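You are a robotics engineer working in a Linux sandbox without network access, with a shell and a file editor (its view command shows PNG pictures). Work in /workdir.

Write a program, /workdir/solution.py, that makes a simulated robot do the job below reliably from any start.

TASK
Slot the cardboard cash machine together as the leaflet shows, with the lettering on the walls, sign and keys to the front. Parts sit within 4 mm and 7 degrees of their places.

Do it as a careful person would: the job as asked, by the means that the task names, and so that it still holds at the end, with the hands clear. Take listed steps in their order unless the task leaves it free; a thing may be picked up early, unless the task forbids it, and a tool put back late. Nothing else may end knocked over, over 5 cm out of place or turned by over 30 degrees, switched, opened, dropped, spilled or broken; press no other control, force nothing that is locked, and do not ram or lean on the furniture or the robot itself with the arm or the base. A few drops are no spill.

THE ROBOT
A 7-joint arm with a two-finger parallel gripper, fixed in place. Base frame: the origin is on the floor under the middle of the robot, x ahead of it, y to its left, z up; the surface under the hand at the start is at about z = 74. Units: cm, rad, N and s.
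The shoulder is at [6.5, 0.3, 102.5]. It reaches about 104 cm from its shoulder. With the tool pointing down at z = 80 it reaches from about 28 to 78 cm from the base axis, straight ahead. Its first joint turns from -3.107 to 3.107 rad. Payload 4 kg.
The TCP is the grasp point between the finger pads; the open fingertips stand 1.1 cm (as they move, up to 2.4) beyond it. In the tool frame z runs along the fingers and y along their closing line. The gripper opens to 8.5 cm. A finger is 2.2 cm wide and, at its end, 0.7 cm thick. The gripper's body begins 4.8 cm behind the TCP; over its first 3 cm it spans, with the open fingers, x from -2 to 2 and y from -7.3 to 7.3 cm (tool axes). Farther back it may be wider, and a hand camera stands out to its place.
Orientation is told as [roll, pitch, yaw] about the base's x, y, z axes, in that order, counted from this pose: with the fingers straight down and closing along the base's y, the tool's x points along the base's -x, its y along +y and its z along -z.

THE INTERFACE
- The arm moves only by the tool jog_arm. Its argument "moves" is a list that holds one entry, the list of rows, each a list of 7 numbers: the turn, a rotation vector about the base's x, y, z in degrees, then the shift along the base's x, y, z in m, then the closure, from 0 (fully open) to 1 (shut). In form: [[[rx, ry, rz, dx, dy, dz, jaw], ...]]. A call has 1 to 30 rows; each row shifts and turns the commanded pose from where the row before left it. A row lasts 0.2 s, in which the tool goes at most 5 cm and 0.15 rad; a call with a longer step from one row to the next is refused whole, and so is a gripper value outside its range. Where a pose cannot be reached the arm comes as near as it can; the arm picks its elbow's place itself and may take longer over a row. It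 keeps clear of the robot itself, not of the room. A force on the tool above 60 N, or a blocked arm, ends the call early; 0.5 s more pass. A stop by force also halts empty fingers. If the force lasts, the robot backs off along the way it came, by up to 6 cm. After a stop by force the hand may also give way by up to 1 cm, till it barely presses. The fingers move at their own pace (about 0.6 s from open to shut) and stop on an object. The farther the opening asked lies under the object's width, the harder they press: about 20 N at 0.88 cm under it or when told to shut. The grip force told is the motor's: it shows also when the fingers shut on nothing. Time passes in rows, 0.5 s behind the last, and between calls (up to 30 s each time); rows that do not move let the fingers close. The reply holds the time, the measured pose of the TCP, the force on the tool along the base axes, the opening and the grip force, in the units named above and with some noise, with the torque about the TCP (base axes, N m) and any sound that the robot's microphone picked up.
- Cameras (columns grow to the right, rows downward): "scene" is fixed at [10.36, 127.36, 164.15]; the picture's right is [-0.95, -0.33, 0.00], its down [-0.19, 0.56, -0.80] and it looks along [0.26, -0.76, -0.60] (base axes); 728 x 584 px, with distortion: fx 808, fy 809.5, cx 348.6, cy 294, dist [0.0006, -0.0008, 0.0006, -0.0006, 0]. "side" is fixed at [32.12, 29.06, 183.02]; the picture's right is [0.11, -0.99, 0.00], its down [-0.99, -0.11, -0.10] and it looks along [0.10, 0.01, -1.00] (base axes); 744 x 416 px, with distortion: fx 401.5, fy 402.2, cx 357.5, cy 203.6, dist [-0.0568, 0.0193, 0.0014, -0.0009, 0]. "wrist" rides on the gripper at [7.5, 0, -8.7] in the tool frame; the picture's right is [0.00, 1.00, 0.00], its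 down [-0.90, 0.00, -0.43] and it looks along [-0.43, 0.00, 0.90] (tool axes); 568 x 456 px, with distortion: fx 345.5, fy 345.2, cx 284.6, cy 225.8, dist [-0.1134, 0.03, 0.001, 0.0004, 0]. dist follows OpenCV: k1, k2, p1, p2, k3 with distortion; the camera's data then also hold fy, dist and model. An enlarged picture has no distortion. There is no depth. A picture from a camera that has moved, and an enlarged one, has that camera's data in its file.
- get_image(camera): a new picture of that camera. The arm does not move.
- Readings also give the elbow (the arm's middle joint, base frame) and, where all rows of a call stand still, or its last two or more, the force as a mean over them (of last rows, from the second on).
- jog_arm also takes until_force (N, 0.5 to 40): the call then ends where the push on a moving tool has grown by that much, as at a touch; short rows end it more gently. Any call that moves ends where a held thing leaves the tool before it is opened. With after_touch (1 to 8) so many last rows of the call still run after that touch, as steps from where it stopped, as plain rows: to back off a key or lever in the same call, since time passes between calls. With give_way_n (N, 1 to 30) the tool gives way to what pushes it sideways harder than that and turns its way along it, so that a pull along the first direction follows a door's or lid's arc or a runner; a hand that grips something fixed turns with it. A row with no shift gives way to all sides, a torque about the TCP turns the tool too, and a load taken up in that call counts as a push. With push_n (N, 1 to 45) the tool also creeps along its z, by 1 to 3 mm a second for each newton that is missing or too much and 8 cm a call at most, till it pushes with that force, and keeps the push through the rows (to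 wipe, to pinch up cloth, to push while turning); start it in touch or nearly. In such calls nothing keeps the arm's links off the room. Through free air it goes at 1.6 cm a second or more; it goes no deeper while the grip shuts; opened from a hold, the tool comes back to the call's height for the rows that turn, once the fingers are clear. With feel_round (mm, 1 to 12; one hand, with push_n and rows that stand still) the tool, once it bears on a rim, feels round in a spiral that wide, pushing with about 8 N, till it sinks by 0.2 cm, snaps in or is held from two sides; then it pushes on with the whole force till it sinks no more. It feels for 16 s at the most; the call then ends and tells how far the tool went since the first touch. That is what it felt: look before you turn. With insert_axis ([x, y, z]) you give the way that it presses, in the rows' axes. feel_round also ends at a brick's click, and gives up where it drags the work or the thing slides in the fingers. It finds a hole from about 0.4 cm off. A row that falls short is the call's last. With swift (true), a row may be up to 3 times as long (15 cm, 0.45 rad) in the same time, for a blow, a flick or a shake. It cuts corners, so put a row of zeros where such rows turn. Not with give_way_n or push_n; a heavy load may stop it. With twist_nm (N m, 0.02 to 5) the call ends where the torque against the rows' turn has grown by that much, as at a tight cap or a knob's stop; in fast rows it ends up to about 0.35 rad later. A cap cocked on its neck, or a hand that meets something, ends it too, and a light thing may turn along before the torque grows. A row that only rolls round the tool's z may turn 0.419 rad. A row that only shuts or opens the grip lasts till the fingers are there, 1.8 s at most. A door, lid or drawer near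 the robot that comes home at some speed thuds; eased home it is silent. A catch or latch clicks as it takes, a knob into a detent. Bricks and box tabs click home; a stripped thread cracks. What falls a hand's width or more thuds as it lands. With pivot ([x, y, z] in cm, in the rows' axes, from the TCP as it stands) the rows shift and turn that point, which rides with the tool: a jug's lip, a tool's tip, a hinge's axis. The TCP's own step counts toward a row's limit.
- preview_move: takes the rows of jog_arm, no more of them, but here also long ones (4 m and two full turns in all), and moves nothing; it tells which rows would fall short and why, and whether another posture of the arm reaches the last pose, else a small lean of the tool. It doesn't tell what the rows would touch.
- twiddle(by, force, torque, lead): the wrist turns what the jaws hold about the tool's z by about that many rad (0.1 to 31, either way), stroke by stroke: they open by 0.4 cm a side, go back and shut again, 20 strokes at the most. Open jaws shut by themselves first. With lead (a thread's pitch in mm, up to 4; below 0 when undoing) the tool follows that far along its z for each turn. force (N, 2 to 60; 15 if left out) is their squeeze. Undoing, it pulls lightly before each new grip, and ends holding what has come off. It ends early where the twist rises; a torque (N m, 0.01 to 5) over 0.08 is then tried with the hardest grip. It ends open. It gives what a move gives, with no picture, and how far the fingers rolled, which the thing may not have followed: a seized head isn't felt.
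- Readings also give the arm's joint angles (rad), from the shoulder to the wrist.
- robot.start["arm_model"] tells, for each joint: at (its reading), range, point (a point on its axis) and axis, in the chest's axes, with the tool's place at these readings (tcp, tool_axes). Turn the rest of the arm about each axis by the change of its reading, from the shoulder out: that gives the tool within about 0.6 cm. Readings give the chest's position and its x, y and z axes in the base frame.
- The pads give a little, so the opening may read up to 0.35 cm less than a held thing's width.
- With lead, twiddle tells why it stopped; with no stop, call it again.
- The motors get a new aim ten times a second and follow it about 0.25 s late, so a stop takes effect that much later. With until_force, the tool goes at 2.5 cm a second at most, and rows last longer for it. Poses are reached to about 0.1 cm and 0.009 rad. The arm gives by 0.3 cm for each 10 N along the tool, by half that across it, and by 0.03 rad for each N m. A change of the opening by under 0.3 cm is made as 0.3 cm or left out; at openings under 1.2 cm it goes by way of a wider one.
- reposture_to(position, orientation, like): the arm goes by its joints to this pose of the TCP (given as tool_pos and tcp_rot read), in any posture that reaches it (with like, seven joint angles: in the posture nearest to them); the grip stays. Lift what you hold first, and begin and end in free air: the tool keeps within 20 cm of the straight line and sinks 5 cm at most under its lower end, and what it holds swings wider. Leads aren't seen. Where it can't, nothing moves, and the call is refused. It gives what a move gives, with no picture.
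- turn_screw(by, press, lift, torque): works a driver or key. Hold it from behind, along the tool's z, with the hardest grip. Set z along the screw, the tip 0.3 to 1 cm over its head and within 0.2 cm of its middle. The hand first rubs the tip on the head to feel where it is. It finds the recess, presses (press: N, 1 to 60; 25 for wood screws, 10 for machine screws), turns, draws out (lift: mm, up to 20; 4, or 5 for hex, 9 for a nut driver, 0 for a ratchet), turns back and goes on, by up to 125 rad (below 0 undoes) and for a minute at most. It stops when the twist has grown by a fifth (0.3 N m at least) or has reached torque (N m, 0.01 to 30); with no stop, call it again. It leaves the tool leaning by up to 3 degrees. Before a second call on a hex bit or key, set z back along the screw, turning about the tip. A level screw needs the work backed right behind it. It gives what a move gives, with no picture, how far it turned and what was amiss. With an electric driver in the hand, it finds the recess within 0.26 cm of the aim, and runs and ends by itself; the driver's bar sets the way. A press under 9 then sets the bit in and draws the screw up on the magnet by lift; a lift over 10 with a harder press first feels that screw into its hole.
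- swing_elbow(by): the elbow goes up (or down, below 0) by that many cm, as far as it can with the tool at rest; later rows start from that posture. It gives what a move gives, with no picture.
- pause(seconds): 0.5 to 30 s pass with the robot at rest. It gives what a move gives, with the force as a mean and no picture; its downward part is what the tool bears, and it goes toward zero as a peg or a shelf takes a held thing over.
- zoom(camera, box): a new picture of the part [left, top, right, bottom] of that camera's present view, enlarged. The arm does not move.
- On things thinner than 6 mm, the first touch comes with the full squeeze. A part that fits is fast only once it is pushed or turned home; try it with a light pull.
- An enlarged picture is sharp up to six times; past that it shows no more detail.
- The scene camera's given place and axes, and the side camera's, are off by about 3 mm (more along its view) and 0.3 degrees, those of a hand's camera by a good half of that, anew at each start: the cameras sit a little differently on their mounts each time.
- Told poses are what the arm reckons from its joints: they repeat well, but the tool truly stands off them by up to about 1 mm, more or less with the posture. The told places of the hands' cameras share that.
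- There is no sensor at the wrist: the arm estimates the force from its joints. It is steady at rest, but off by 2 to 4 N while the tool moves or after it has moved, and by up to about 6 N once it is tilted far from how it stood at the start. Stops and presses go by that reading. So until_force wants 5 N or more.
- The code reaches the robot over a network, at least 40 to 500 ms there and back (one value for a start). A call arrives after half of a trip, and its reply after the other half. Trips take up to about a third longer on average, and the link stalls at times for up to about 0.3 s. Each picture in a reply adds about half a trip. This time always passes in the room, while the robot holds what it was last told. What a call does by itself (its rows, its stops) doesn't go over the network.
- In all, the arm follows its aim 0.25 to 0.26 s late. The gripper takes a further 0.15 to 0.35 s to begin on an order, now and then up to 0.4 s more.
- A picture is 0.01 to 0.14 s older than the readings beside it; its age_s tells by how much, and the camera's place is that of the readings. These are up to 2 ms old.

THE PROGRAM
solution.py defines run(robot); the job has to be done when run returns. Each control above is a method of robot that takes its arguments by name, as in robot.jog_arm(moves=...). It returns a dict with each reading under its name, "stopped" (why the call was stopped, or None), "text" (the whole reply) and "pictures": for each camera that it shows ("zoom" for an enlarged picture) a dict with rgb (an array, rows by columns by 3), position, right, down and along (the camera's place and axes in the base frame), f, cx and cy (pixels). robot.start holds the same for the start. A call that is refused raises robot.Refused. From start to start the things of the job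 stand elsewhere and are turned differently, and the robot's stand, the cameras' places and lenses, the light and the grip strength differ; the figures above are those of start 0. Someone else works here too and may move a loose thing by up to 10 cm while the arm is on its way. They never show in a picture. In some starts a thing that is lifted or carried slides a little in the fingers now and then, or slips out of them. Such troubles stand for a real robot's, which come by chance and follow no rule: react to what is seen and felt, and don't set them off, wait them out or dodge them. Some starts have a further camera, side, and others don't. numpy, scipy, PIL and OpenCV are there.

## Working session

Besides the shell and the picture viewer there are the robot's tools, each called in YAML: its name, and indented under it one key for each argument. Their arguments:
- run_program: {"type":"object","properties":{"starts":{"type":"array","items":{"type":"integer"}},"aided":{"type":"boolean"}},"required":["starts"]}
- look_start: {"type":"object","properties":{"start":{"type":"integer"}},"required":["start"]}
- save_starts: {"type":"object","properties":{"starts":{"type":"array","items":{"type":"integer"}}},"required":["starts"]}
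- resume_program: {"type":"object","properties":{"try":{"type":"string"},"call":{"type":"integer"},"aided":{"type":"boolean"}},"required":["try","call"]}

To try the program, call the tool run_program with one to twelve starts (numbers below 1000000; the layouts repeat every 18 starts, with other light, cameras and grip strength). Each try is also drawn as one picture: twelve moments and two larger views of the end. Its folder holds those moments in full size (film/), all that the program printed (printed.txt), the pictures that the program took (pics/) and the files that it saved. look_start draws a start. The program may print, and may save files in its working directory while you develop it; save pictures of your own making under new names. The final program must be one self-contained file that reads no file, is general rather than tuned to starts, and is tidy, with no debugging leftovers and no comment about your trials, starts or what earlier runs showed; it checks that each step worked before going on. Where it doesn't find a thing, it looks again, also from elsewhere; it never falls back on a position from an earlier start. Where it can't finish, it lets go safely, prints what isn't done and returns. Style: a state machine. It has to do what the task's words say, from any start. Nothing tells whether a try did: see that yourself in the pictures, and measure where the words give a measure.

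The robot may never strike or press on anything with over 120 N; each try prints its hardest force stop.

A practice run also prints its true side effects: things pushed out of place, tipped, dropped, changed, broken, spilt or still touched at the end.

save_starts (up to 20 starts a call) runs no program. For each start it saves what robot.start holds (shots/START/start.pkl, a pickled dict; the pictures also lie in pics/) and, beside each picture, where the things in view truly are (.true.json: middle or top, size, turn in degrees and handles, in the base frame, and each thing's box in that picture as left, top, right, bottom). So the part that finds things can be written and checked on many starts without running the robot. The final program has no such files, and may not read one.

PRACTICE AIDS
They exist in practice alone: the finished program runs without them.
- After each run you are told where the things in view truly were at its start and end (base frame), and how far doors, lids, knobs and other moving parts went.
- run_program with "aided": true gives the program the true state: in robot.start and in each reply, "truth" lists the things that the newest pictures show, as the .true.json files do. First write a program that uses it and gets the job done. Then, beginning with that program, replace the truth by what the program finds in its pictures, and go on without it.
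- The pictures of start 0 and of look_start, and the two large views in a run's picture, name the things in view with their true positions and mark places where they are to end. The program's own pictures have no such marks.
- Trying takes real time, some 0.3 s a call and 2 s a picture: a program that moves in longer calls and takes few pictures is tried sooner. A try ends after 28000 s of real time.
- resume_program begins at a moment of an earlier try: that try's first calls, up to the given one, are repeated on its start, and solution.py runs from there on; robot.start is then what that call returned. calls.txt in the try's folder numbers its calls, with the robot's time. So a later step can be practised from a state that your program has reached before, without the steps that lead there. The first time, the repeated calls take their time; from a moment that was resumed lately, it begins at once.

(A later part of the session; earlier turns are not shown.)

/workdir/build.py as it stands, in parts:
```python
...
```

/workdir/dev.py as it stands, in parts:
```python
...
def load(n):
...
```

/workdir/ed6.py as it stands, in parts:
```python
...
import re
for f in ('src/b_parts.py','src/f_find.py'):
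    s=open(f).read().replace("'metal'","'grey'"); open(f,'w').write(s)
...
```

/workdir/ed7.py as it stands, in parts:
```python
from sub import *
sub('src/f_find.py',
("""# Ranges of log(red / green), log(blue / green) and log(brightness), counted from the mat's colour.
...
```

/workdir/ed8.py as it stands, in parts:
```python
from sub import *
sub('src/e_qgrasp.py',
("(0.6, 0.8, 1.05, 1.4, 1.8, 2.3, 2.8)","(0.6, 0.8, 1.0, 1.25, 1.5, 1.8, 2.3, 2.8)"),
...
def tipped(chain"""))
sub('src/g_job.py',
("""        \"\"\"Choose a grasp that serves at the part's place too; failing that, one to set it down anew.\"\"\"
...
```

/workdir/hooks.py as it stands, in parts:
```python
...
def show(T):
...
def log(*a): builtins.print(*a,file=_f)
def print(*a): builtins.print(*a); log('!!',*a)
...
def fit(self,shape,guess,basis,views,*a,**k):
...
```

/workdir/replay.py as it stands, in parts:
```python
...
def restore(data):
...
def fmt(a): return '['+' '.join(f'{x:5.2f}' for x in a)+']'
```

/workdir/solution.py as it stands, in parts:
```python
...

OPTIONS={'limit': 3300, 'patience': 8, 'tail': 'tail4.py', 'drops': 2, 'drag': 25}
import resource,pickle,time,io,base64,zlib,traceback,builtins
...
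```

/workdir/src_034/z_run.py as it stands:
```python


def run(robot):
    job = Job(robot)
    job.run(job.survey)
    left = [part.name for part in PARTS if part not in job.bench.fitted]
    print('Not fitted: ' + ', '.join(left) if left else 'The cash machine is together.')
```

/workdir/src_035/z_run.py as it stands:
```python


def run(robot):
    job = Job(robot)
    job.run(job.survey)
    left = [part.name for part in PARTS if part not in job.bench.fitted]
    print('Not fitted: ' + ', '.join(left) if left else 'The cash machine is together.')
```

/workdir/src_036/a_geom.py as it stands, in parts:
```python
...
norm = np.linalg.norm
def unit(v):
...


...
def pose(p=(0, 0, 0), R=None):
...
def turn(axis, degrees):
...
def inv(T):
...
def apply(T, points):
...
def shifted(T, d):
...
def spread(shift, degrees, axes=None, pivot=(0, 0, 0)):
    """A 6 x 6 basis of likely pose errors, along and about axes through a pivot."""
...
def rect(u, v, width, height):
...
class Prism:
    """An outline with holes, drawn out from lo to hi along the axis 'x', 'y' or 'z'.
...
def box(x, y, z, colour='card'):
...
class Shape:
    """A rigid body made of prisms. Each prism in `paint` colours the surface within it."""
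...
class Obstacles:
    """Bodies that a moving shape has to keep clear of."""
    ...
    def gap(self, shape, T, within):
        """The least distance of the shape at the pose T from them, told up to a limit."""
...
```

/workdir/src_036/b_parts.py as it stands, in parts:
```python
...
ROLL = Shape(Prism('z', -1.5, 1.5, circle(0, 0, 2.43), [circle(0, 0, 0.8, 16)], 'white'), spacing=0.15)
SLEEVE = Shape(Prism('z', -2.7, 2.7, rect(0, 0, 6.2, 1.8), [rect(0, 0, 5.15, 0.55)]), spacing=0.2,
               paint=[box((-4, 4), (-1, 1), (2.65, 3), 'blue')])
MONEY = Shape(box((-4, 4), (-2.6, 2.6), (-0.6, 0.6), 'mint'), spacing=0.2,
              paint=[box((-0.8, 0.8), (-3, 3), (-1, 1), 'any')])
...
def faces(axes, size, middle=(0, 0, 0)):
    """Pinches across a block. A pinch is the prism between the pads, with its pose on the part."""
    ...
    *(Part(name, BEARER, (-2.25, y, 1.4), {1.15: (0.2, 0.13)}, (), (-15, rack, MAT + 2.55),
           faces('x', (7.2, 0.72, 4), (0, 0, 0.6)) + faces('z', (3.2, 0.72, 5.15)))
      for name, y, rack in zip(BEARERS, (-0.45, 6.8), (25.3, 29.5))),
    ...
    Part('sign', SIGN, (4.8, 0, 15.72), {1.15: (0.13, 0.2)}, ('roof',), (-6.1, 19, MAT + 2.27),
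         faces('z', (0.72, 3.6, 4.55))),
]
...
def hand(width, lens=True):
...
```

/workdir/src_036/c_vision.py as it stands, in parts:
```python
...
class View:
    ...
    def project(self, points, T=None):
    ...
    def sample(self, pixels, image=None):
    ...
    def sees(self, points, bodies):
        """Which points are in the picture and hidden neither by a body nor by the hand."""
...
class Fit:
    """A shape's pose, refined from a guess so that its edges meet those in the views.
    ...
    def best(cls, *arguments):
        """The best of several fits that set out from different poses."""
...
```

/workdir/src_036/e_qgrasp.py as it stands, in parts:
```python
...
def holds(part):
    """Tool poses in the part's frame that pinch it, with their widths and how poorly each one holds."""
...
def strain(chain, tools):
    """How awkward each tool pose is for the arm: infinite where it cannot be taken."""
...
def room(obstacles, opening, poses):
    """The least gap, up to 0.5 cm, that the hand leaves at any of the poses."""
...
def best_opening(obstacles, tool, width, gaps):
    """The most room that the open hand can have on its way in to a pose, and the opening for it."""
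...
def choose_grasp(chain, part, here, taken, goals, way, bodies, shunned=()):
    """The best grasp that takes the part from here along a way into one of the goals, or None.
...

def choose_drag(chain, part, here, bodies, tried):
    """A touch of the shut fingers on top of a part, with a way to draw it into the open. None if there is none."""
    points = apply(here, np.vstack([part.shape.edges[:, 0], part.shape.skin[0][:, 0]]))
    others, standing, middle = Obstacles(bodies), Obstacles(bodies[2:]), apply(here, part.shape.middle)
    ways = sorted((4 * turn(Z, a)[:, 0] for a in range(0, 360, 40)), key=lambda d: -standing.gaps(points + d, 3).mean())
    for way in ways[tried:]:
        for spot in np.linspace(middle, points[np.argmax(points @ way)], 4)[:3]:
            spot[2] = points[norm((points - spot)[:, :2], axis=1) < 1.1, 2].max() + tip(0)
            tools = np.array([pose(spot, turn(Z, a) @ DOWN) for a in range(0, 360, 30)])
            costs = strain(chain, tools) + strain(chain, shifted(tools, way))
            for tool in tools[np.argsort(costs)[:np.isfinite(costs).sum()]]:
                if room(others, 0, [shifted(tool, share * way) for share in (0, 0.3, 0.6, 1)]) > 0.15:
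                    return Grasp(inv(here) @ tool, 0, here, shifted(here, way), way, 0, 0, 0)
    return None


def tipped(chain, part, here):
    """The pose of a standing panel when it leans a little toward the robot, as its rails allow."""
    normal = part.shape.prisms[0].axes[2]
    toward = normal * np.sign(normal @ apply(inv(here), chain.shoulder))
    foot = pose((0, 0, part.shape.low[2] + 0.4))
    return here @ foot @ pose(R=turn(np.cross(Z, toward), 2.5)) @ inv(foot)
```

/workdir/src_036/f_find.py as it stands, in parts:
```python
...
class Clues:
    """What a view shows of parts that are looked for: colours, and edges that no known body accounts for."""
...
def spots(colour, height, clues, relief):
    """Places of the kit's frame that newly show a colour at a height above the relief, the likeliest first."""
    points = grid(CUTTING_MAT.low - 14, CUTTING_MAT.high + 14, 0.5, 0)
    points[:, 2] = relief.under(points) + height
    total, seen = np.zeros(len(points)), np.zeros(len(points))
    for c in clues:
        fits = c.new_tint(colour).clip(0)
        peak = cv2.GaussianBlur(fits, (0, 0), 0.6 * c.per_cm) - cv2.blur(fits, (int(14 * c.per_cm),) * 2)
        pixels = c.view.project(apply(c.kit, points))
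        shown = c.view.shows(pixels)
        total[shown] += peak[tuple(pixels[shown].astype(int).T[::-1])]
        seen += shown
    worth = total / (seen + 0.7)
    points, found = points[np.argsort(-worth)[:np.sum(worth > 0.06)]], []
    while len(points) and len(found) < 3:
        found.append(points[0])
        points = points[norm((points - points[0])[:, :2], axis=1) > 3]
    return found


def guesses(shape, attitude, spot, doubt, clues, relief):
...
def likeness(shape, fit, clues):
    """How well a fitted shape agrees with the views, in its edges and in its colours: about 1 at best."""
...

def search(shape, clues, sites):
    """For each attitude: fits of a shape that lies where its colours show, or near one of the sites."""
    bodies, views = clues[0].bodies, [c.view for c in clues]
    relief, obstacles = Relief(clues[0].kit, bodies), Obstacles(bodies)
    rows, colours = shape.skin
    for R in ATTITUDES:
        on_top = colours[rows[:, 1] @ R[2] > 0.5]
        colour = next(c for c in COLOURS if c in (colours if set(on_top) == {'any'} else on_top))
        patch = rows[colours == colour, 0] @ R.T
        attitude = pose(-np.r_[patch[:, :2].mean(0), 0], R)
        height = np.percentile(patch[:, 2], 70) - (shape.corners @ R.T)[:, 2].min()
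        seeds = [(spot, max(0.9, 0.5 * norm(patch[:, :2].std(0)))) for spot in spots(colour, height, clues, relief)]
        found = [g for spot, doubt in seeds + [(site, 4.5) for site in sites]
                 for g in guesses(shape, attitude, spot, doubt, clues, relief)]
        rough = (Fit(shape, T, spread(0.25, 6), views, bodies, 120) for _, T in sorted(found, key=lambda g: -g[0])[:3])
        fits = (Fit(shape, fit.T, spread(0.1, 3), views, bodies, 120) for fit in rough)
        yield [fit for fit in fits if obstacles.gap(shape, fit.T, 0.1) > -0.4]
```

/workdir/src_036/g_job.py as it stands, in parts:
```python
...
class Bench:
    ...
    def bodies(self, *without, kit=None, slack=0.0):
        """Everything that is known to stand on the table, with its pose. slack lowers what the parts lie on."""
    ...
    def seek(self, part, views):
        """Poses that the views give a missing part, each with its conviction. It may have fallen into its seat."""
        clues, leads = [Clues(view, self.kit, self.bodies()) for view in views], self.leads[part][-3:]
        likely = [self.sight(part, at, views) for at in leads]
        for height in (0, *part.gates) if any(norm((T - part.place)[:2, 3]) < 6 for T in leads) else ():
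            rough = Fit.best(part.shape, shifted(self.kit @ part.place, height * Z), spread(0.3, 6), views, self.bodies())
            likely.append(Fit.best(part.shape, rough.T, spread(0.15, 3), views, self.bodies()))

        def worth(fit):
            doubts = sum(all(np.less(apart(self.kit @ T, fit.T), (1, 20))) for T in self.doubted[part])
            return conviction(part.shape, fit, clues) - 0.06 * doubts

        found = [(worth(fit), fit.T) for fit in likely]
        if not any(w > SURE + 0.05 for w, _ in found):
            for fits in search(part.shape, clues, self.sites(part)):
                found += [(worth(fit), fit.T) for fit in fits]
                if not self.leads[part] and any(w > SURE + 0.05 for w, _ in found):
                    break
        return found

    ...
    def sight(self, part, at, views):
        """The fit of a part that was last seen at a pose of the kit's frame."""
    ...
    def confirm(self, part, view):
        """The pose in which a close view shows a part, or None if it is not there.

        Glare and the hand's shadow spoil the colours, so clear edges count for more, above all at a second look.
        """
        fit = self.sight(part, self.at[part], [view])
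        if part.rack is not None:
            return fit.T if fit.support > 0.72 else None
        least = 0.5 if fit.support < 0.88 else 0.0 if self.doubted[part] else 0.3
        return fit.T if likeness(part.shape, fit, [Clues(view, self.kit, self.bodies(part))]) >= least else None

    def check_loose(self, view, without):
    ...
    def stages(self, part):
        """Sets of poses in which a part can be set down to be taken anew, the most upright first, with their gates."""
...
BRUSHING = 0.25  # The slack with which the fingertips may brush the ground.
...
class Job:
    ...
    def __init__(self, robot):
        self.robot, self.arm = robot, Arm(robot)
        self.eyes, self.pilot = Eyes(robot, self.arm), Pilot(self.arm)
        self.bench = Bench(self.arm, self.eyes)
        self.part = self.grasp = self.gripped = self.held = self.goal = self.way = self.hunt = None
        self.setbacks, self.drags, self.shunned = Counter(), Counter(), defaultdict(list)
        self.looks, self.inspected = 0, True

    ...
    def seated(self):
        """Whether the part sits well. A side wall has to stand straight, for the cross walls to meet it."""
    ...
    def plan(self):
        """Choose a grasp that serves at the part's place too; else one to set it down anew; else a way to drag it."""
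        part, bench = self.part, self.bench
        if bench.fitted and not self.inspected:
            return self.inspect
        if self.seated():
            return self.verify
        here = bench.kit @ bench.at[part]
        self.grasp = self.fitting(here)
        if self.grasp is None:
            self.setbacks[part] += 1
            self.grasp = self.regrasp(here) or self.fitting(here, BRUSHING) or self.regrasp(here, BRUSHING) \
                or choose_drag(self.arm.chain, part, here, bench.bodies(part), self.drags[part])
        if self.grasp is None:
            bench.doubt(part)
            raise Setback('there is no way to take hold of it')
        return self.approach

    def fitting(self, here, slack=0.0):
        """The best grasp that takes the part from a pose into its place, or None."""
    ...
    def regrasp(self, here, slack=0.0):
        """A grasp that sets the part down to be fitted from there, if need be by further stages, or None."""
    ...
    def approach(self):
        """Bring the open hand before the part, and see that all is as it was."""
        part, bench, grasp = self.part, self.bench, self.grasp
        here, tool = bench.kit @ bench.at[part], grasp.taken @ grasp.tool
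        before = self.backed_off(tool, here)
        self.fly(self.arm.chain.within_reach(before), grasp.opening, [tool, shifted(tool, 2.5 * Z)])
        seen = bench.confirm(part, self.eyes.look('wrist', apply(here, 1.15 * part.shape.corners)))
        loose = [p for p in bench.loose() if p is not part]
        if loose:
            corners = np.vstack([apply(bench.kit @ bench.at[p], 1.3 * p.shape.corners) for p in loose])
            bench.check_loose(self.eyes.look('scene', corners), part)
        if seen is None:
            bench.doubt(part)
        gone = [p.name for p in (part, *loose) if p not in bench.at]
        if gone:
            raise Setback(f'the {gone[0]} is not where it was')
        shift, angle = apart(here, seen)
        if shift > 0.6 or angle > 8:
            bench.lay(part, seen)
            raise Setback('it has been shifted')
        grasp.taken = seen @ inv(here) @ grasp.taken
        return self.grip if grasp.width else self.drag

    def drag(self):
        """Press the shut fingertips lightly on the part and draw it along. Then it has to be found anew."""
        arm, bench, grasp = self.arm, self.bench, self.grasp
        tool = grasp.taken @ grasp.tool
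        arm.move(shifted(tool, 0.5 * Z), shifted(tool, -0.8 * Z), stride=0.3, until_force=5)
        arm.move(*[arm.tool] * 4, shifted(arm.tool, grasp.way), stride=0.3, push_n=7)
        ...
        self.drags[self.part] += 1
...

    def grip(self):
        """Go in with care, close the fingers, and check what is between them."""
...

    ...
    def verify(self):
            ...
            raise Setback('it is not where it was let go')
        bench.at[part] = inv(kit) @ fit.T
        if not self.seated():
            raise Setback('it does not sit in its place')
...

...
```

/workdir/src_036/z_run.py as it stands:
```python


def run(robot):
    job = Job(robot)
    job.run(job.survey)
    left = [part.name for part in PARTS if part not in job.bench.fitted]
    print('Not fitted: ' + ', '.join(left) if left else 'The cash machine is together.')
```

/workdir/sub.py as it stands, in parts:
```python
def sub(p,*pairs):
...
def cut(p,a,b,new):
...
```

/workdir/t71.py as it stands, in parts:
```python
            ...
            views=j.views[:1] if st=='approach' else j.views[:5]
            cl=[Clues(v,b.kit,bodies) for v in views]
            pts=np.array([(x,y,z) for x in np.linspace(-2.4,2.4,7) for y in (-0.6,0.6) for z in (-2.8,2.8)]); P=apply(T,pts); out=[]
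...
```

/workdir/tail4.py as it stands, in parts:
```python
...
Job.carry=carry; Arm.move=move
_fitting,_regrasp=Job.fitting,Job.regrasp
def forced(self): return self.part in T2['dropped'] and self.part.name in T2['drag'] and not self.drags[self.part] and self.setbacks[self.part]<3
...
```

```bash
cd /workdir; python - <<'E'
from sub import *
sub('src/b_parts.py',("""SLEEVE = Shape(Prism('z', -2.7, 2.7, rect(0, 0, 6.2, 1.8), [rect(0, 0, 5.15, 0.55)]), spacing=0.2,
               paint=[box((-4, 4), (-1, 1), (2.65, 3), 'blue')])""","""SLEEVE = Shape(Prism('z', -2.7, 2.7, rect(0, 0, 6.2, 1.8), [rect(0, 0, 5.15, 0.55)]),
               Prism('z', -2.715, -1.7, rect(0, 0, 5.3, 0.7), rims=(False, False)),
               spacing=0.2, paint=[box((-4, 4), (-1, 1), (2.65, 3), 'blue')])"""))
sub('src/f_find.py',("""def search(shape, clues, sites):""","""def righted(shape, T, views, bodies):
    \"\"\"The pose, turned over if the shape is the sleeve and the colours put its blue mouth at the other end.\"\"\"
    ends = np.array([(x, y, z) for x in range(-2, 3) for y in (-0.6, 0.6) for z in (-2.8, 2.8)])
    points, votes = apply(T, ends), 0
    for view in views if shape is SLEEVE else ():
        red, _, blue = view.sample(view.project(points)[None])[0].T + 8
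        facing = unit(view.eye - points) @ T[:3, 2]
        votes += np.log(blue / red) @ (facing * view.sees(points, [*bodies, (shape, T)]))
    return T if votes > -1.5 else T @ pose(R=turn(X, 180))


def search(shape, clues, sites):"""))
sub('src/g_job.py',
("""        for height in (0, *part.gates) if any(norm((T - part.place)[:2, 3]) < 6 for T in leads) else ():
            rough = Fit.best(part.shape, shifted(self.kit @ part.place, height * Z), spread(0.3, 6), views, self.bodies())
            likely.append(Fit.best(part.shape, rough.T, spread(0.15, 3), views, self.bodies()))
""","""        for height in (0, *part.gates) if any(norm((T - part.place)[:2, 3]) < 6 for T in leads) else ():
            rough = Fit.best(part.shape, shifted(self.kit @ part.place, height * Z), spread(0.3, 6), views, bodies)
            likely.append(Fit.best(part.shape, rough.T, spread(0.15, 3), views, bodies))
"""),
("""        clues, leads = [Clues(view, self.kit, self.bodies()) for view in views], self.leads[part][-3:]
        likely = [self.sight(part, at, views) for at in leads]
""","""        bodies, leads = self.bodies(), self.leads[part][-3:]
        clues, likely = [Clues(view, self.kit, bodies) for view in views], [self.sight(part, at, views) for at in leads]
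"""),
("""                    break
        return found
""","""                    break
        return [(w, righted(part.shape, T, views, bodies)) for w, T in found]
"""),
("""        fit = self.sight(part, self.at[part], [view])
        if part.rack is not None:
            return fit.T if fit.support > 0.72 else None
        least = 0.5 if fit.support < 0.88 else 0.0 if self.doubted[part] else 0.3
        return fit.T if likeness(part.shape, fit, [Clues(view, self.kit, self.bodies(part))]) >= least else None
""","""        fit, others = self.sight(part, self.at[part], [view]), self.bodies(part)
        if part.rack is not None:
            return fit.T if fit.support > 0.72 else None
        least = 0.5 if fit.support < 0.88 else 0.0 if self.doubted[part] else 0.3
        there = likeness(part.shape, fit, [Clues(view, self.kit, others)]) >= least
        return righted(part.shape, fit.T, [view], others) if there else None
"""),
("""        bench.at[part] = inv(kit) @ fit.T
        if not self.seated():""","""        bench.at[part] = inv(kit) @ righted(part.shape, fit.T, views, bodies)
        if not self.seated():"""),
# no drag
("""        self.setbacks, self.drags, self.shunned = Counter(), Counter(), defaultdict(list)""","""        self.setbacks, self.shunned = Counter(), defaultdict(list)"""),
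("""too; else one to set it down anew; else a way to drag it.""","""too, or else one to set it down anew."""),
("""self.regrasp(here, BRUSHING) \\
                or choose_drag(self.arm.chain, part, here, bench.bodies(part), self.drags[part])
""","""self.regrasp(here, BRUSHING)
"""),
("return self.grip if grasp.width else self.drag","return self.grip"))
cut('src/g_job.py','    def drag(self):','    def grip(self):','')
cut('src/e_qgrasp.py','def choose_drag(','def tipped(','')
s=open('tail4.py').read(); open('tail4.py','w').write(s[:s.index('_fitting,_regrasp=')])
s=open('t71.py').read()
i=s.index("            cl=[Clues"); 
s=s[:i]+"""            ends = np.array([(x, y, z) for x in range(-2, 3) for y in (-0.6, 0.6) for z in (-2.8, 2.8)]); points=apply(T,ends); out=[]
            for view in views:
                red, _, blue = view.sample(view.project(points)[None])[0].T + 8
                out.append(np.log(blue / red) @ ((unit(view.eye - points) @ T[:3, 2]) * view.sees(points, [*bodies, (SLEEVE, T)])))
            print(r[-3:],st[:3],j.call,fmt(out),'FLIP'*(righted(SLEEVE,T,views,bodies) is not T),end=' ; ' if '157' not in r else '\\n')
"""
open('t72.py','w').write(s)
E
cat dev.py | head -20; export OMP_NUM_THREADS=1; timeout 500 python t72.py '036*' '034*' '033*' '028*' 2>&1 | cut -c1-3000
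```

```text
import pickle,glob,os,time,json
for f in sorted(glob.glob('/workdir/src/[a-y]_*.py')): exec(compile(open(f).read(),f,'exec'))
np.set_printoptions(precision=3,suppress=True,linewidth=200)
from montage import montage

Fit.matches=[]
_peaks=Edges.peaks
def peaks(self,*a):
    self.last=_peaks(self,*a); return self.last
Edges.peaks=peaks
_settle=Fit.settle
def settle(self,sets,*a):
    r=_settle(self,sets,*a); self.matches=[(s.view,s.points,s.pixels+s.normals*s.last[0][:,None],s.normals,s.last[1]) for s in sets]; return r
Fit.settle=settle
def load(n):
    r,n=n.split('/'); return pickle.load(open(glob.glob(f'/workdir/runs/{r}*/{n}.pkl')[0],'rb'))
def show(T): 
    d=unstep(T); return np.r_[d[:3],np.degrees(d[3:])]
def draw(v,fits=(),shapes=()):
    im=np.ascontiguousarray(v.rgb[...,::-1]).clip(0,255).astype(np.uint8)
148 app 93 [ 5.39]  ; 148 ver 113 [ 5.03  2.69]  ; 149 app 165 [ 4.68]  ; 149 ver 185 [ 4.71  2.60]  ; 150 app 135 [ 5.78]  ; 150 ver 155 [ 5.88  2.76]  ; 151 app 92 [ 4.28]  ; 151 ver 120 [ 4.09  2.29]  ; 152 app 128 [ 4.77]  ; 152 ver 165 [ 4.98  2.06]  ; 153 app 93 [ 4.93]  ; 153 ver 111 [ 5.25  2.49]  ; 154 app 93 [ 4.06]  ; 154 ver 113 [ 4.18  4.07]  ; 155 app 90 [ 5.18]  ; 155 ver 110 [ 5.26  2.33]  ; 156 app 126 [ 3.78]  ; 156 ver 154 [ 4.16  2.87]  ; 157 sca 108 [ 0.39 -4.61  0.21 -0.03 -4.56] FLIP
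157 sca 140 [ 0.52 -4.59  0.12 -0.57 -4.56] FLIP
157 sca 195 [ 3.49  8.08  1.77  0.49  7.99] 
157 sca 242 [ 0.55 -4.50 -0.74 -2.08 -4.49] FLIP
157 sca 289 [-1.54 -3.65  0.25  0.23 -3.66] FLIP
157 sca 331 [-1.50 -2.58  0.37  0.94 -2.65] FLIP
157 app 93 [ 4.82] 
157 app 130 [-0.25] 
157 app 161 [-0.41] 
157 app 216 [ 0.67] 
157 app 263 [-0.46] 
157 app 284 [-2.24] FLIP
157 app 310 [-6.96] FLIP
157 app 352 [-2.32] FLIP
157 ver 192 [-8.44 -0.91] FLIP
157 ver 239 [-5.59 -1.73] FLIP
157 ver 328 [-3.45 -4.72] FLIP
157 ver 374 [-2.46 -6.90] FLIP
158 app 143 [ 5.13]  ; 158 ver 163 [ 4.89  2.87]  ; 159 app 94 [ 4.96]  ; 159 ver 112 [ 5.06  2.41]  ; 124 app 94 [ 5.28]  ; 124 ver 114 [ 4.97  2.33]  ; 125 app 95 [ 4.55]  ; 125 ver 115 [ 4.58  2.79]  ; 126 app 90 [ 5.59]  ; 126 ver 108 [ 5.48  1.19]  ; 127 app 137 [ 5.14]  ; 127 ver 157 [ 5.13  2.50]  ; 128 app 90 [ 5.13]  ; 128 ver 110 [ 5.22  0.00]  ; 129 app 92 [ 5.51]  ; 129 ver 110 [ 5.48  2.19]  ; 130 app 97 [ 5.68]  ; 130 ver 118 [ 5.31  2.37]  ; 131 app 93 [ 5.40]  ; 131 app 127 [ 5.38]  ; 131 ver 113 [ 5.55  3.31]  ; 131 ver 145 [ 5.37  2.28]  ; 132 app 92 [ 4.85]  ; 132 ver 111 [ 4.84  2.09]  ; 133 app 91 [ 5.00]  ; 133 ver 110 [ 5.06  2.40]  ; 134 app 96 [ 4.99]  ; 134 ver 118 [ 5.15  2.77]  ; 135 app 90 [ 5.17]  ; 135 ver 112 [ 5.53  1.61]  ; 112 app 92 [ 6.05]  ; 112 ver 110 [ 6.06  2.70]  ; 114 app 92 [ 4.94]  ; 114 ver 113 [ 5.22  2.64]  ; 115 app 93 [ 5.16]  ; 115 ver 112 [ 5.23  0.00]  ; 116 app 99 [ 5.04]  ; 116 ver 118 [ 5.11  1.97]  ; 117 app 92 [ 4.86]  ; 117 ver 113 [ 5.19  2.93]  ; 118 app 92 [ 4.91]  ; 118 ver 112 [ 5.10  3.56]  ; 119 app 89 [ 5.98]  ; 119 ver 107 [ 5.83  3.36]  ; 120 app 120 [ 4.36]  ; 120 ver 141 [ 4.89  3.87]  ; 121 app 217 [ 4.91]  ; 121 ver 237 [ 5.02  2.19]  ; 122 app 105 [ 6.02]  ; 122 ver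 131 [ 5.78  0.00]  ; 123 app 101 [ 5.38]  ; 123 ver 119 [ 5.27  2.09]  ; 100 app 145 [ 4.15]  ; 100 ver 165 [ 4.19  3.20]  ; 102 app 91 [ 3.98]  ; 102 ver 109 [ 4.29  3.02]  ; 103 app 93 [ 5.06]  ; 103 ver 113 [ 4.80  1.75]  ; 104 app 90 [ 5.70]  ; 104 ver 111 [ 5.63  0.83]  ; 105 app 93 [ 5.22]  ; 105 ver 113 [ 5.40  2.09]  ; 106 app 90 [ 5.49]  ; 106 ver 110 [ 5.51  2.90]  ; 107 app 92 [ 4.79]  ; 107 ver 110 [ 4.88  2.44]  ; 111 app 124 [ 5.40]  ; 111 ver 144 [ 5.14  0.00]  ; t91 app 140 [ 4.96]  ; t91 ver 160 [ 5.05  2.61]  ; t92 app 119 [ 3.92]  ; t92 ver 140 [ 3.86  1.51]  ; t97 app 91 [ 5.30]  ; t97 ver 113 [ 5.03  0.00]  ; t98 app 101 [ 4.91]  ; t98 ver 120 [ 4.85  2.01]  ; 
```

```bash
cd /workdir; cat > t73.py <<'E'
from replay import *
L=pickle.load(open('runs/036_start148/log.pkl','rb'))
S=[(c,restore(d)) for c,l,d in L['states'] if l=='sign:plan' and c in (477,494)]
(_,j),(_,k)=S
b=j.bench; part=j.part
st=list(b.stages(part)); bodies=b.bodies(part)
for name,T in [(i,T) for i,T in enumerate(st[3][0])]+[('actual',k.bench.kit@k.bench.at[part])]:
    out=[]
    for i,(Ts,g) in enumerate(st):
        gr=choose_grasp(j.arm.chain,part,T,T,[P for P in Ts if i>1 or j.fitting(P)] if i<2 else [],np.outer((max(g),0),Z),bodies)
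        out.append(gr and (round(gr.cost,2),gr.width,fmt(gr.tool[:3,3]),fmt(gr.tool[:3,2]),fmt((T@gr.tool)[:3,2])))
    print(name,fmt(show(inv(b.kit)@T)),out)
E
export OMP_NUM_THREADS=1; timeout 300 python t73.py 2>&1 | cut -c1-260
```

```text
0 [-16.30 -19.90 -1.50 -0.00 -90.00  0.00] [None, None, None, None]
1 [-16.30 -19.90 -1.50 35.18 -84.92 35.18] [None, None, None, None]
2 [-16.30 -19.90 -1.50 69.28 -69.28 69.28] [None, (np.float64(5.43), np.float64(4.55), '[ 1.97  0.21  0.00]', '[-0.71  0.71  0.00]', '[-0.71  0.00 -0.71]'), None, None]
3 [-16.30 -19.90 -1.50 100.84 -41.77 100.84] [None, None, None, None]
4 [-16.30 -19.90 -1.50 127.28 -0.00 127.28] [None, (np.float64(5.79), np.float64(4.55), '[ 2.14 -0.83  0.00]', '[-0.87  0.50  0.00]', '[-0.00 -0.50 -0.87]'), None, None]
5 [-16.30 -19.90 -1.50 -100.84 -41.77 -100.84] [None, (np.float64(7.47), np.float64(4.55), '[ 1.94 -2.68  0.00]', '[-0.50  0.87  0.00]', '[ 0.61 -0.61 -0.50]'), None, None]
6 [-16.30 -19.90 -1.50 -69.28 -69.28 -69.28] [None, None, None, None]
7 [-16.30 -19.90 -1.50 -35.18 -84.92 -35.18] [None, None, None, None]
actual [-16.28 -19.97 -1.50 -100.85 -41.76 -100.85] [None, None, None, None]
```

```bash
cd /workdir; cat > t74.py <<'E'
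from replay import *
L=pickle.load(open('runs/036_start148/log.pkl','rb'))
S=[(c,restore(d)) for c,l,d in L['states'] if l=='sign:plan' and c in (477,494)]
(_,j),(_,k)=S
b=k.bench; part=k.part; here=b.kit@b.at[part]
tools,widths,costs=holds(part); bodies=b.bodies(part)
T=here@tools; st=strain(k.arm.chain,T); ok=np.flatnonzero(np.isfinite(st)&(widths>3))
print(len(ok))
ob=Obstacles([*bodies,(part.shape,here)])
for i in ok[np.argsort(costs[ok]+st[ok])][:14]:
    print(i,round(costs[i],2),round(st[i],2),fmt(tools[i][:3,3]),fmt(T[i][:3,2]),'room',round(room(ob,widths[i]+.3,[T[i]]),3),best_opening(ob,T[i],widths[i],(.3,.5,.75,1.1)),[round(Obstacles([bd]).gap(hand(4.8),T[i],.5),2) for bd in bodies[:4]])
st=list(b.stages(part))
g=choose_grasp(k.arm.chain,part,here,here,st[3][0],np.outer((1.2,0),Z),bodies); print(g and (g.cost,fmt(g.tool[:3,3]),fmt(show(inv(b.kit)@g.goal))))
E
export OMP_NUM_THREADS=1; timeout 300 python t74.py 2>&1 | cut -c1-260; grep -n -E "choose_grasp" runs/036_start148/dev.txt | tail -n +22 | grep -v None | head -20 | cut -c1-160
```

```text
3360
12551 2.84 0.0 [ 0.93 -0.04  0.00] [ 0.00 -0.00 -1.00] room -0.319 (np.float64(-0.3), np.float64(5.1499999999999995)) [np.float64(-0.12), np.float64(-0.32), np.float64(0.5), np.float64(0.5)]
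12550 2.84 0.0 [ 0.93 -0.04  0.00] [ 0.00 -0.00 -1.00] room -0.319 (np.float64(-0.3), np.float64(5.1499999999999995)) [np.float64(-0.12), np.float64(-0.32), np.float64(0.5), np.float64(0.5)]
13971 2.64 0.21 [ 0.43  0.58  0.00] [-0.56  0.56 -0.61] room -1.248 (np.float64(-1.25), np.float64(5.1499999999999995)) [np.float64(-1.25), np.float64(0.01), np.float64(0.5), np.float64(0.5)]
13579 2.7 0.15 [ 0.65  0.49  0.00] [-0.43  0.43 -0.79] room -0.47 (np.float64(-0.28), np.float64(6.05)) [np.float64(-0.47), np.float64(-0.31), np.float64(0.5), np.float64(0.5)]
11522 2.7 0.15 [ 0.65 -0.57  0.00] [ 0.43 -0.43 -0.79] room -0.47 (np.float64(-0.28), np.float64(6.05)) [np.float64(-0.47), np.float64(-0.31), np.float64(0.5), np.float64(0.5)]
12549 2.85 0.0 [ 1.08 -0.04  0.00] [ 0.00 -0.00 -1.00] room -0.399 (np.float64(-0.32), np.float64(6.75)) [np.float64(0.03), np.float64(-0.4), np.float64(0.5), np.float64(0.5)]
12548 2.85 0.0 [ 1.08 -0.04  0.00] [ 0.00 -0.00 -1.00] room -0.399 (np.float64(-0.32), np.float64(6.75)) [np.float64(0.03), np.float64(-0.4), np.float64(0.5), np.float64(0.5)]
11134 2.64 0.21 [ 0.43 -0.66  0.00] [ 0.56 -0.56 -0.61] room -1.248 (np.float64(-1.25), np.float64(5.1499999999999995)) [np.float64(-1.25), np.float64(0.01), np.float64(0.5), np.float64(0.5)]
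13775 2.68 0.18 [ 0.43  0.43  0.00] [-0.50  0.50 -0.71] room -0.603 (np.float64(-0.39), np.float64(6.75)) [np.float64(-0.6), np.float64(-0.39), np.float64(0.5), np.float64(0.5)]
11330 2.68 0.18 [ 0.43 -0.51  0.00] [ 0.50 -0.50 -0.71] room -0.603 (np.float64(-0.28), np.float64(6.75)) [np.float64(-0.6), np.float64(-0.27), np.float64(0.5), np.float64(0.5)]
12758 2.84 0.03 [ 1.05  0.10  0.00] [-0.09  0.09 -0.99] room -0.342 (np.float64(-0.37), np.float64(6.05)) [np.float64(-0.07), np.float64(-0.34), np.float64(0.5), np.float64(0.5)]
12759 2.84 0.03 [ 1.05  0.10  0.00] [-0.09  0.09 -0.99] room -0.342 (np.float64(-0.37), np.float64(6.05)) [np.float64(-0.07), np.float64(-0.34), np.float64(0.5), np.float64(0.5)]
12341 2.84 0.03 [ 1.05 -0.18  0.00] [ 0.09 -0.09 -0.99] room -0.342 (np.float64(-0.37), np.float64(6.05)) [np.float64(-0.07), np.float64(-0.34), np.float64(0.5), np.float64(0.5)]
12340 2.84 0.03 [ 1.05 -0.18  0.00] [ 0.09 -0.09 -0.99] room -0.342 (np.float64(-0.37), np.float64(6.05)) [np.float64(-0.07), np.float64(-0.34), np.float64(0.5), np.float64(0.5)]
None
775:     choose_grasp c0.74 w0.6 o1.6 r1.7 tcp[ 0.00 -0.02  1.85] z[ 0.00 -0.00 -1.00] cam[ 0.00  1.00 -0.00] 0s
776:     choose_grasp c0.74 w0.6 o1.6 r1.7 tcp[ 0.00 -0.02  1.85] z[ 0.00 -0.00 -1.00] cam[ 0.00 -1.00  0.00] 0s
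781:     choose_grasp c1.48 w0.6 o1.6 r1.7 tcp[ 0.00 -4.07  2.10] z[ 0.00  0.71 -0.71] cam[ 0.00 -0.71 -0.71] 1s
801:     choose_grasp c0.69 w0.6 o1.6 r1.7 tcp[ 0.00 -0.02  1.85] z[ 0.00 -0.00 -1.00] cam[ 0.00  1.00 -0.00] 0s
802:     choose_grasp c0.69 w0.6 o1.6 r1.7 tcp[ 0.00 -0.02  1.85] z[ 0.00 -0.00 -1.00] cam[ 0.00 -1.00  0.00] 0s
809:     choose_grasp c1.09 w0.6 o1.6 r1.7 tcp[ 0.00 -4.10 -0.01] z[0.00 1.00 0.00] cam[ 0.00  0.00 -1.00] 0s
815:     choose_grasp c0.96 w0.6 o1.6 r1.7 tcp[ 0.00 -4.10  0.55] z[0.00 1.00 0.00] cam[ 0.00  0.00 -1.00] 0s
859:     choose_grasp c5.43 w4.55 o6.8 r5.7 tcp[1.97 0.21 0.00] z[-0.71  0.71  0.00] cam[-0.71 -0.71  0.00] 0s
865:     choose_grasp c5.79 w4.55 o6.8 r5.7 tcp[ 2.14 -0.83  0.00] z[-0.87  0.50  0.00] cam[-0.50 -0.87  0.00] 0s
867:     choose_grasp c7.47 w4.55 o6.8 r5.7 tcp[ 1.94 -2.68  0.00] z[-0.50  0.87  0.00] cam[0.87 0.50 0.00] 0s
876:     choose_grasp c6.22 w4.55 o6.8 r5.7 tcp[2.14 0.62 0.00] z[-0.79 -0.61  0.00] cam[-0.61  0.79  0.00] 1s
904:     choose_grasp c0.74 w0.6 o1.6 r1.7 tcp[ 0.00 -0.02  1.85] z[ 0.00 -0.00 -1.00] cam[ 0.00  1.00 -0.00] 1s
905:     choose_grasp c0.74 w0.6 o1.6 r1.7 tcp[ 0.00 -0.02  1.85] z[ 0.00 -0.00 -1.00] cam[ 0.00 -1.00  0.00] 0s
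910:     choose_grasp c1.48 w0.6 o1.6 r1.7 tcp[ 0.00 -4.07  2.10] z[ 0.00  0.71 -0.71] cam[ 0.00 -0.71 -0.71] 1s
930:     choose_grasp c0.69 w0.6 o1.6 r1.7 tcp[ 0.00 -0.02  1.85] z[ 0.00 -0.00 -1.00] cam[ 0.00  1.00 -0.00] 0s
931:     choose_grasp c0.69 w0.6 o1.6 r1.7 tcp[ 0.00 -0.02  1.85] z[ 0.00 -0.00 -1.00] cam[ 0.00 -1.00  0.00] 0s
938:     choose_grasp c1.09 w0.6 o1.6 r1.7 tcp[ 0.00 -4.10 -0.01] z[0.00 1.00 0.00] cam[ 0.00  0.00 -1.00] 0s
944:     choose_grasp c0.96 w0.6 o1.6 r1.7 tcp[ 0.00 -4.10  0.55] z[0.00 1.00 0.00] cam[ 0.00  0.00 -1.00] 0s
988:     choose_grasp c5.43 w4.55 o6.8 r5.7 tcp[1.97 0.21 0.00] z[-0.71  0.71  0.00] cam[-0.71 -0.71  0.00] 0s
994:     choose_grasp c5.79 w4.55 o6.8 r5.7 tcp[ 2.14 -0.83  0.00] z[-0.87  0.50  0.00] cam[-0.50 -0.87  0.00] 1s
```

```bash
cd /workdir; python - <<'E'
from sub import *
sub('src/b_parts.py',("faces('z', (0.72, 3.6, 4.55))","faces('z', (0.72, 3.6, 4.6))"),("faces('z', (3.2, 0.72, 5.15))","faces('z', (3.2, 0.72, 5.2))"))
E
export OMP_NUM_THREADS=1; timeout 300 python t73.py 2>&1 | sed 's/np.float64//g' | cut -c1-200; timeout 300 python t68.py 2>&1 | sed 's/np.float64//g'| cut -c1-200
```

```text
0 [-16.30 -19.90 -1.50 -0.00 -90.00  0.00] [None, ((5.25), (4.6), '[ 2.03 -0.11  0.00]', '[-0.79  0.61  0.00]', '[ 0.00  0.61 -0.79]'), None, None]
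1 [-16.30 -19.90 -1.50 35.18 -84.92 35.18] [None, ((5.25), (4.6), '[ 2.03 -0.11  0.00]', '[-0.79  0.61  0.00]', '[-0.43  0.43 -0.79]'), None, None]
2 [-16.30 -19.90 -1.50 69.28 -69.28 69.28] [None, ((5.25), (4.6), '[ 2.03 -0.11  0.00]', '[-0.79  0.61  0.00]', '[-0.61  0.00 -0.79]'), None, None]
3 [-16.30 -19.90 -1.50 100.84 -41.77 100.84] [None, ((5.79), (4.6), '[ 2.03 -0.11  0.00]', '[-0.79  0.61  0.00]', '[-0.43 -0.43 -0.79]'), None, None]
4 [-16.30 -19.90 -1.50 127.28 -0.00 127.28] [None, ((5.25), (4.6), '[ 2.03 -0.11  0.00]', '[-0.79  0.61  0.00]', '[-0.00 -0.61 -0.79]'), None, None]
5 [-16.30 -19.90 -1.50 -100.84 -41.77 -100.84] [None, ((5.25), (4.6), '[ 2.03 -0.11  0.00]', '[-0.79  0.61  0.00]', '[ 0.43 -0.43 -0.79]'), None, None]
6 [-16.30 -19.90 -1.50 -69.28 -69.28 -69.28] [None, None, None, None]
7 [-16.30 -19.90 -1.50 -35.18 -84.92 -35.18] [None, None, None, None]
actual [-16.28 -19.97 -1.50 -100.85 -41.76 -100.85] [None, ((5.25), (4.6), '[ 2.03 -0.11  0.00]', '[-0.79  0.61  0.00]', '[ 0.43 -0.43 -0.79]'), None, None]
477 [[ 0.     0.014  1.     7.069]
 [ 0.    -1.     0.014  0.015]
 [ 1.    -0.     0.    15.025]
 [ 0.     0.     0.     1.   ]] 1 0
0 2 ['[-6.10 19.00  0.47]'] [True, True] [None, None]
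1 4 ['[-6.10 19.00  2.70]'] [False, False, False, True] [None, None, (5.19), None]
2 8 ['[-16.30 -19.90 -1.50]'] [False, False, False, False, False, False, False, False] [None, None, None, None, None, None, None, None]
3 8 ['[-16.30 -19.90 -1.50]'] [False, False, False, False, False, False, False, False] [(4.35), (4.35), (4.35), (4.35), (4.35), (4.35), (4.35), (4.35)]
494 [[ -0.      0.707   0.707 -16.279]
 [  0.     -0.707   0.707 -19.972]
 [  1.      0.      0.     -1.5  ]
 [  0.      0.      0.      1.   ]] 2 0
0 2 ['[-6.10 19.00  0.47]'] [True, True] [None, None]
1 4 ['[-6.10 19.00  2.70]'] [False, False, False, True] [None, None, (5.25), (5.25)]
2 8 ['[-16.30 -19.90 -1.50]'] [False, False, False, False, False, False, False, False] [None, None, None, None, None, None, None, None]
3 8 ['[-16.30 -19.90 -1.50]'] [False, False, False, False, False, False, False, False] [(4.32), (4.32), (4.32), (4.32), (4.32), (4.32), (4.32), (4.32)]
```

```bash
cd /workdir; python build.py; python unused.py; awk 'length>120{print FILENAME": "FNR}' solution.py; python -m pyflakes solution.py 2>/dev/null; cp -r src src_037; sed -n 1,60p solution.py; grep -n "#" solution.py | grep -v -- "-----" | cut -c1-170
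```

```text
2403 lines
"""Slot the cardboard cash machine together, in the order of its leaflet.

Every part is modelled as a few prisms. The kit and its parts are found, and then measured closely, by
fitting the models' edges to the pictures of the hand camera and the scene camera. For each part the
state machine (class Job) goes through

    choose -> scan -> plan -> approach -> grip -> carry -> align -> insert -> release -> verify

and at the end it looks the whole machine over. A step that does not work as planned raises a Setback:
the hand is then freed, the part is looked for again, and it is taken up afresh.
"""

from collections import Counter, defaultdict
from functools import cached_property, lru_cache
from itertools import compress

import cv2
import numpy as np
from scipy.linalg import block_diag
from scipy.ndimage import maximum_filter1d
from scipy.optimize import least_squares
from scipy.spatial.transform import Rotation
from scipy.special import expit

# ----------------------------------------------------------------------------
# Poses (4 x 4, cm) and solids
# ----------------------------------------------------------------------------

X, Y, Z = np.eye(3)
norm = np.linalg.norm


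def unit(v):
    v = np.asarray(v, float)
    return v / np.maximum(norm(v, axis=-1, keepdims=True), 1e-12)


def thinned(rows, most):
    return rows[np.linspace(0, len(rows) - 1, most).astype(int)] if len(rows) > most else rows


def pose(p=(0, 0, 0), R=None):
    T = np.eye(4)
    T[:3, 3] = p
    if R is not None:
        T[:3, :3] = R
    return T


def turn(axis, degrees):
    return Rotation.from_rotvec(unit(axis) * np.radians(degrees)).as_matrix()


def inv(T):
    return pose(-T[:3, :3].T @ T[:3, 3], T[:3, :3].T)


def apply(T, points):
    return np.asarray(points, float) @ T[:3, :3].T + T[:3, 3]

26:# Poses (4 x 4, cm) and solids
313:# The kit. Its frame: origin in the middle of the base's top, x to the back,
314:# y to the left. Each part has these axes when it sits in its place.
460:# Turns that cannot be told by looking. Such a part is taken to have turned as little as may be.
465:# In the order of the leaflet.
503:# The hand, in the tool's frame
546:# Pictures, and fitting shapes to their edges
752:# The arm
976:# Ways through the air
1107:# Choosing how to hold a part
1268:# Finding things
1304:# Ranges of log(red / green), log(blue / green) and log(brightness), counted from the mat's colour.
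1305:# Red has two sets of them: it turns toward orange in the light that card throws back.
1575:# What is known of the work
1882:# The job, as a state machine: each state does one step and names the next
1886:BRUSHING = 0.25  # The slack with which the fingertips may brush the ground.
1930:    # Moving
2010:    # Finding the work
2085:    # Taking a part
2195:    # Fitting it
2214:        elif part.shape is CARD:  # It passes the deck, which has play, and goes on into the sleeve, which has none.
2341:    # Setbacks, and the end
```

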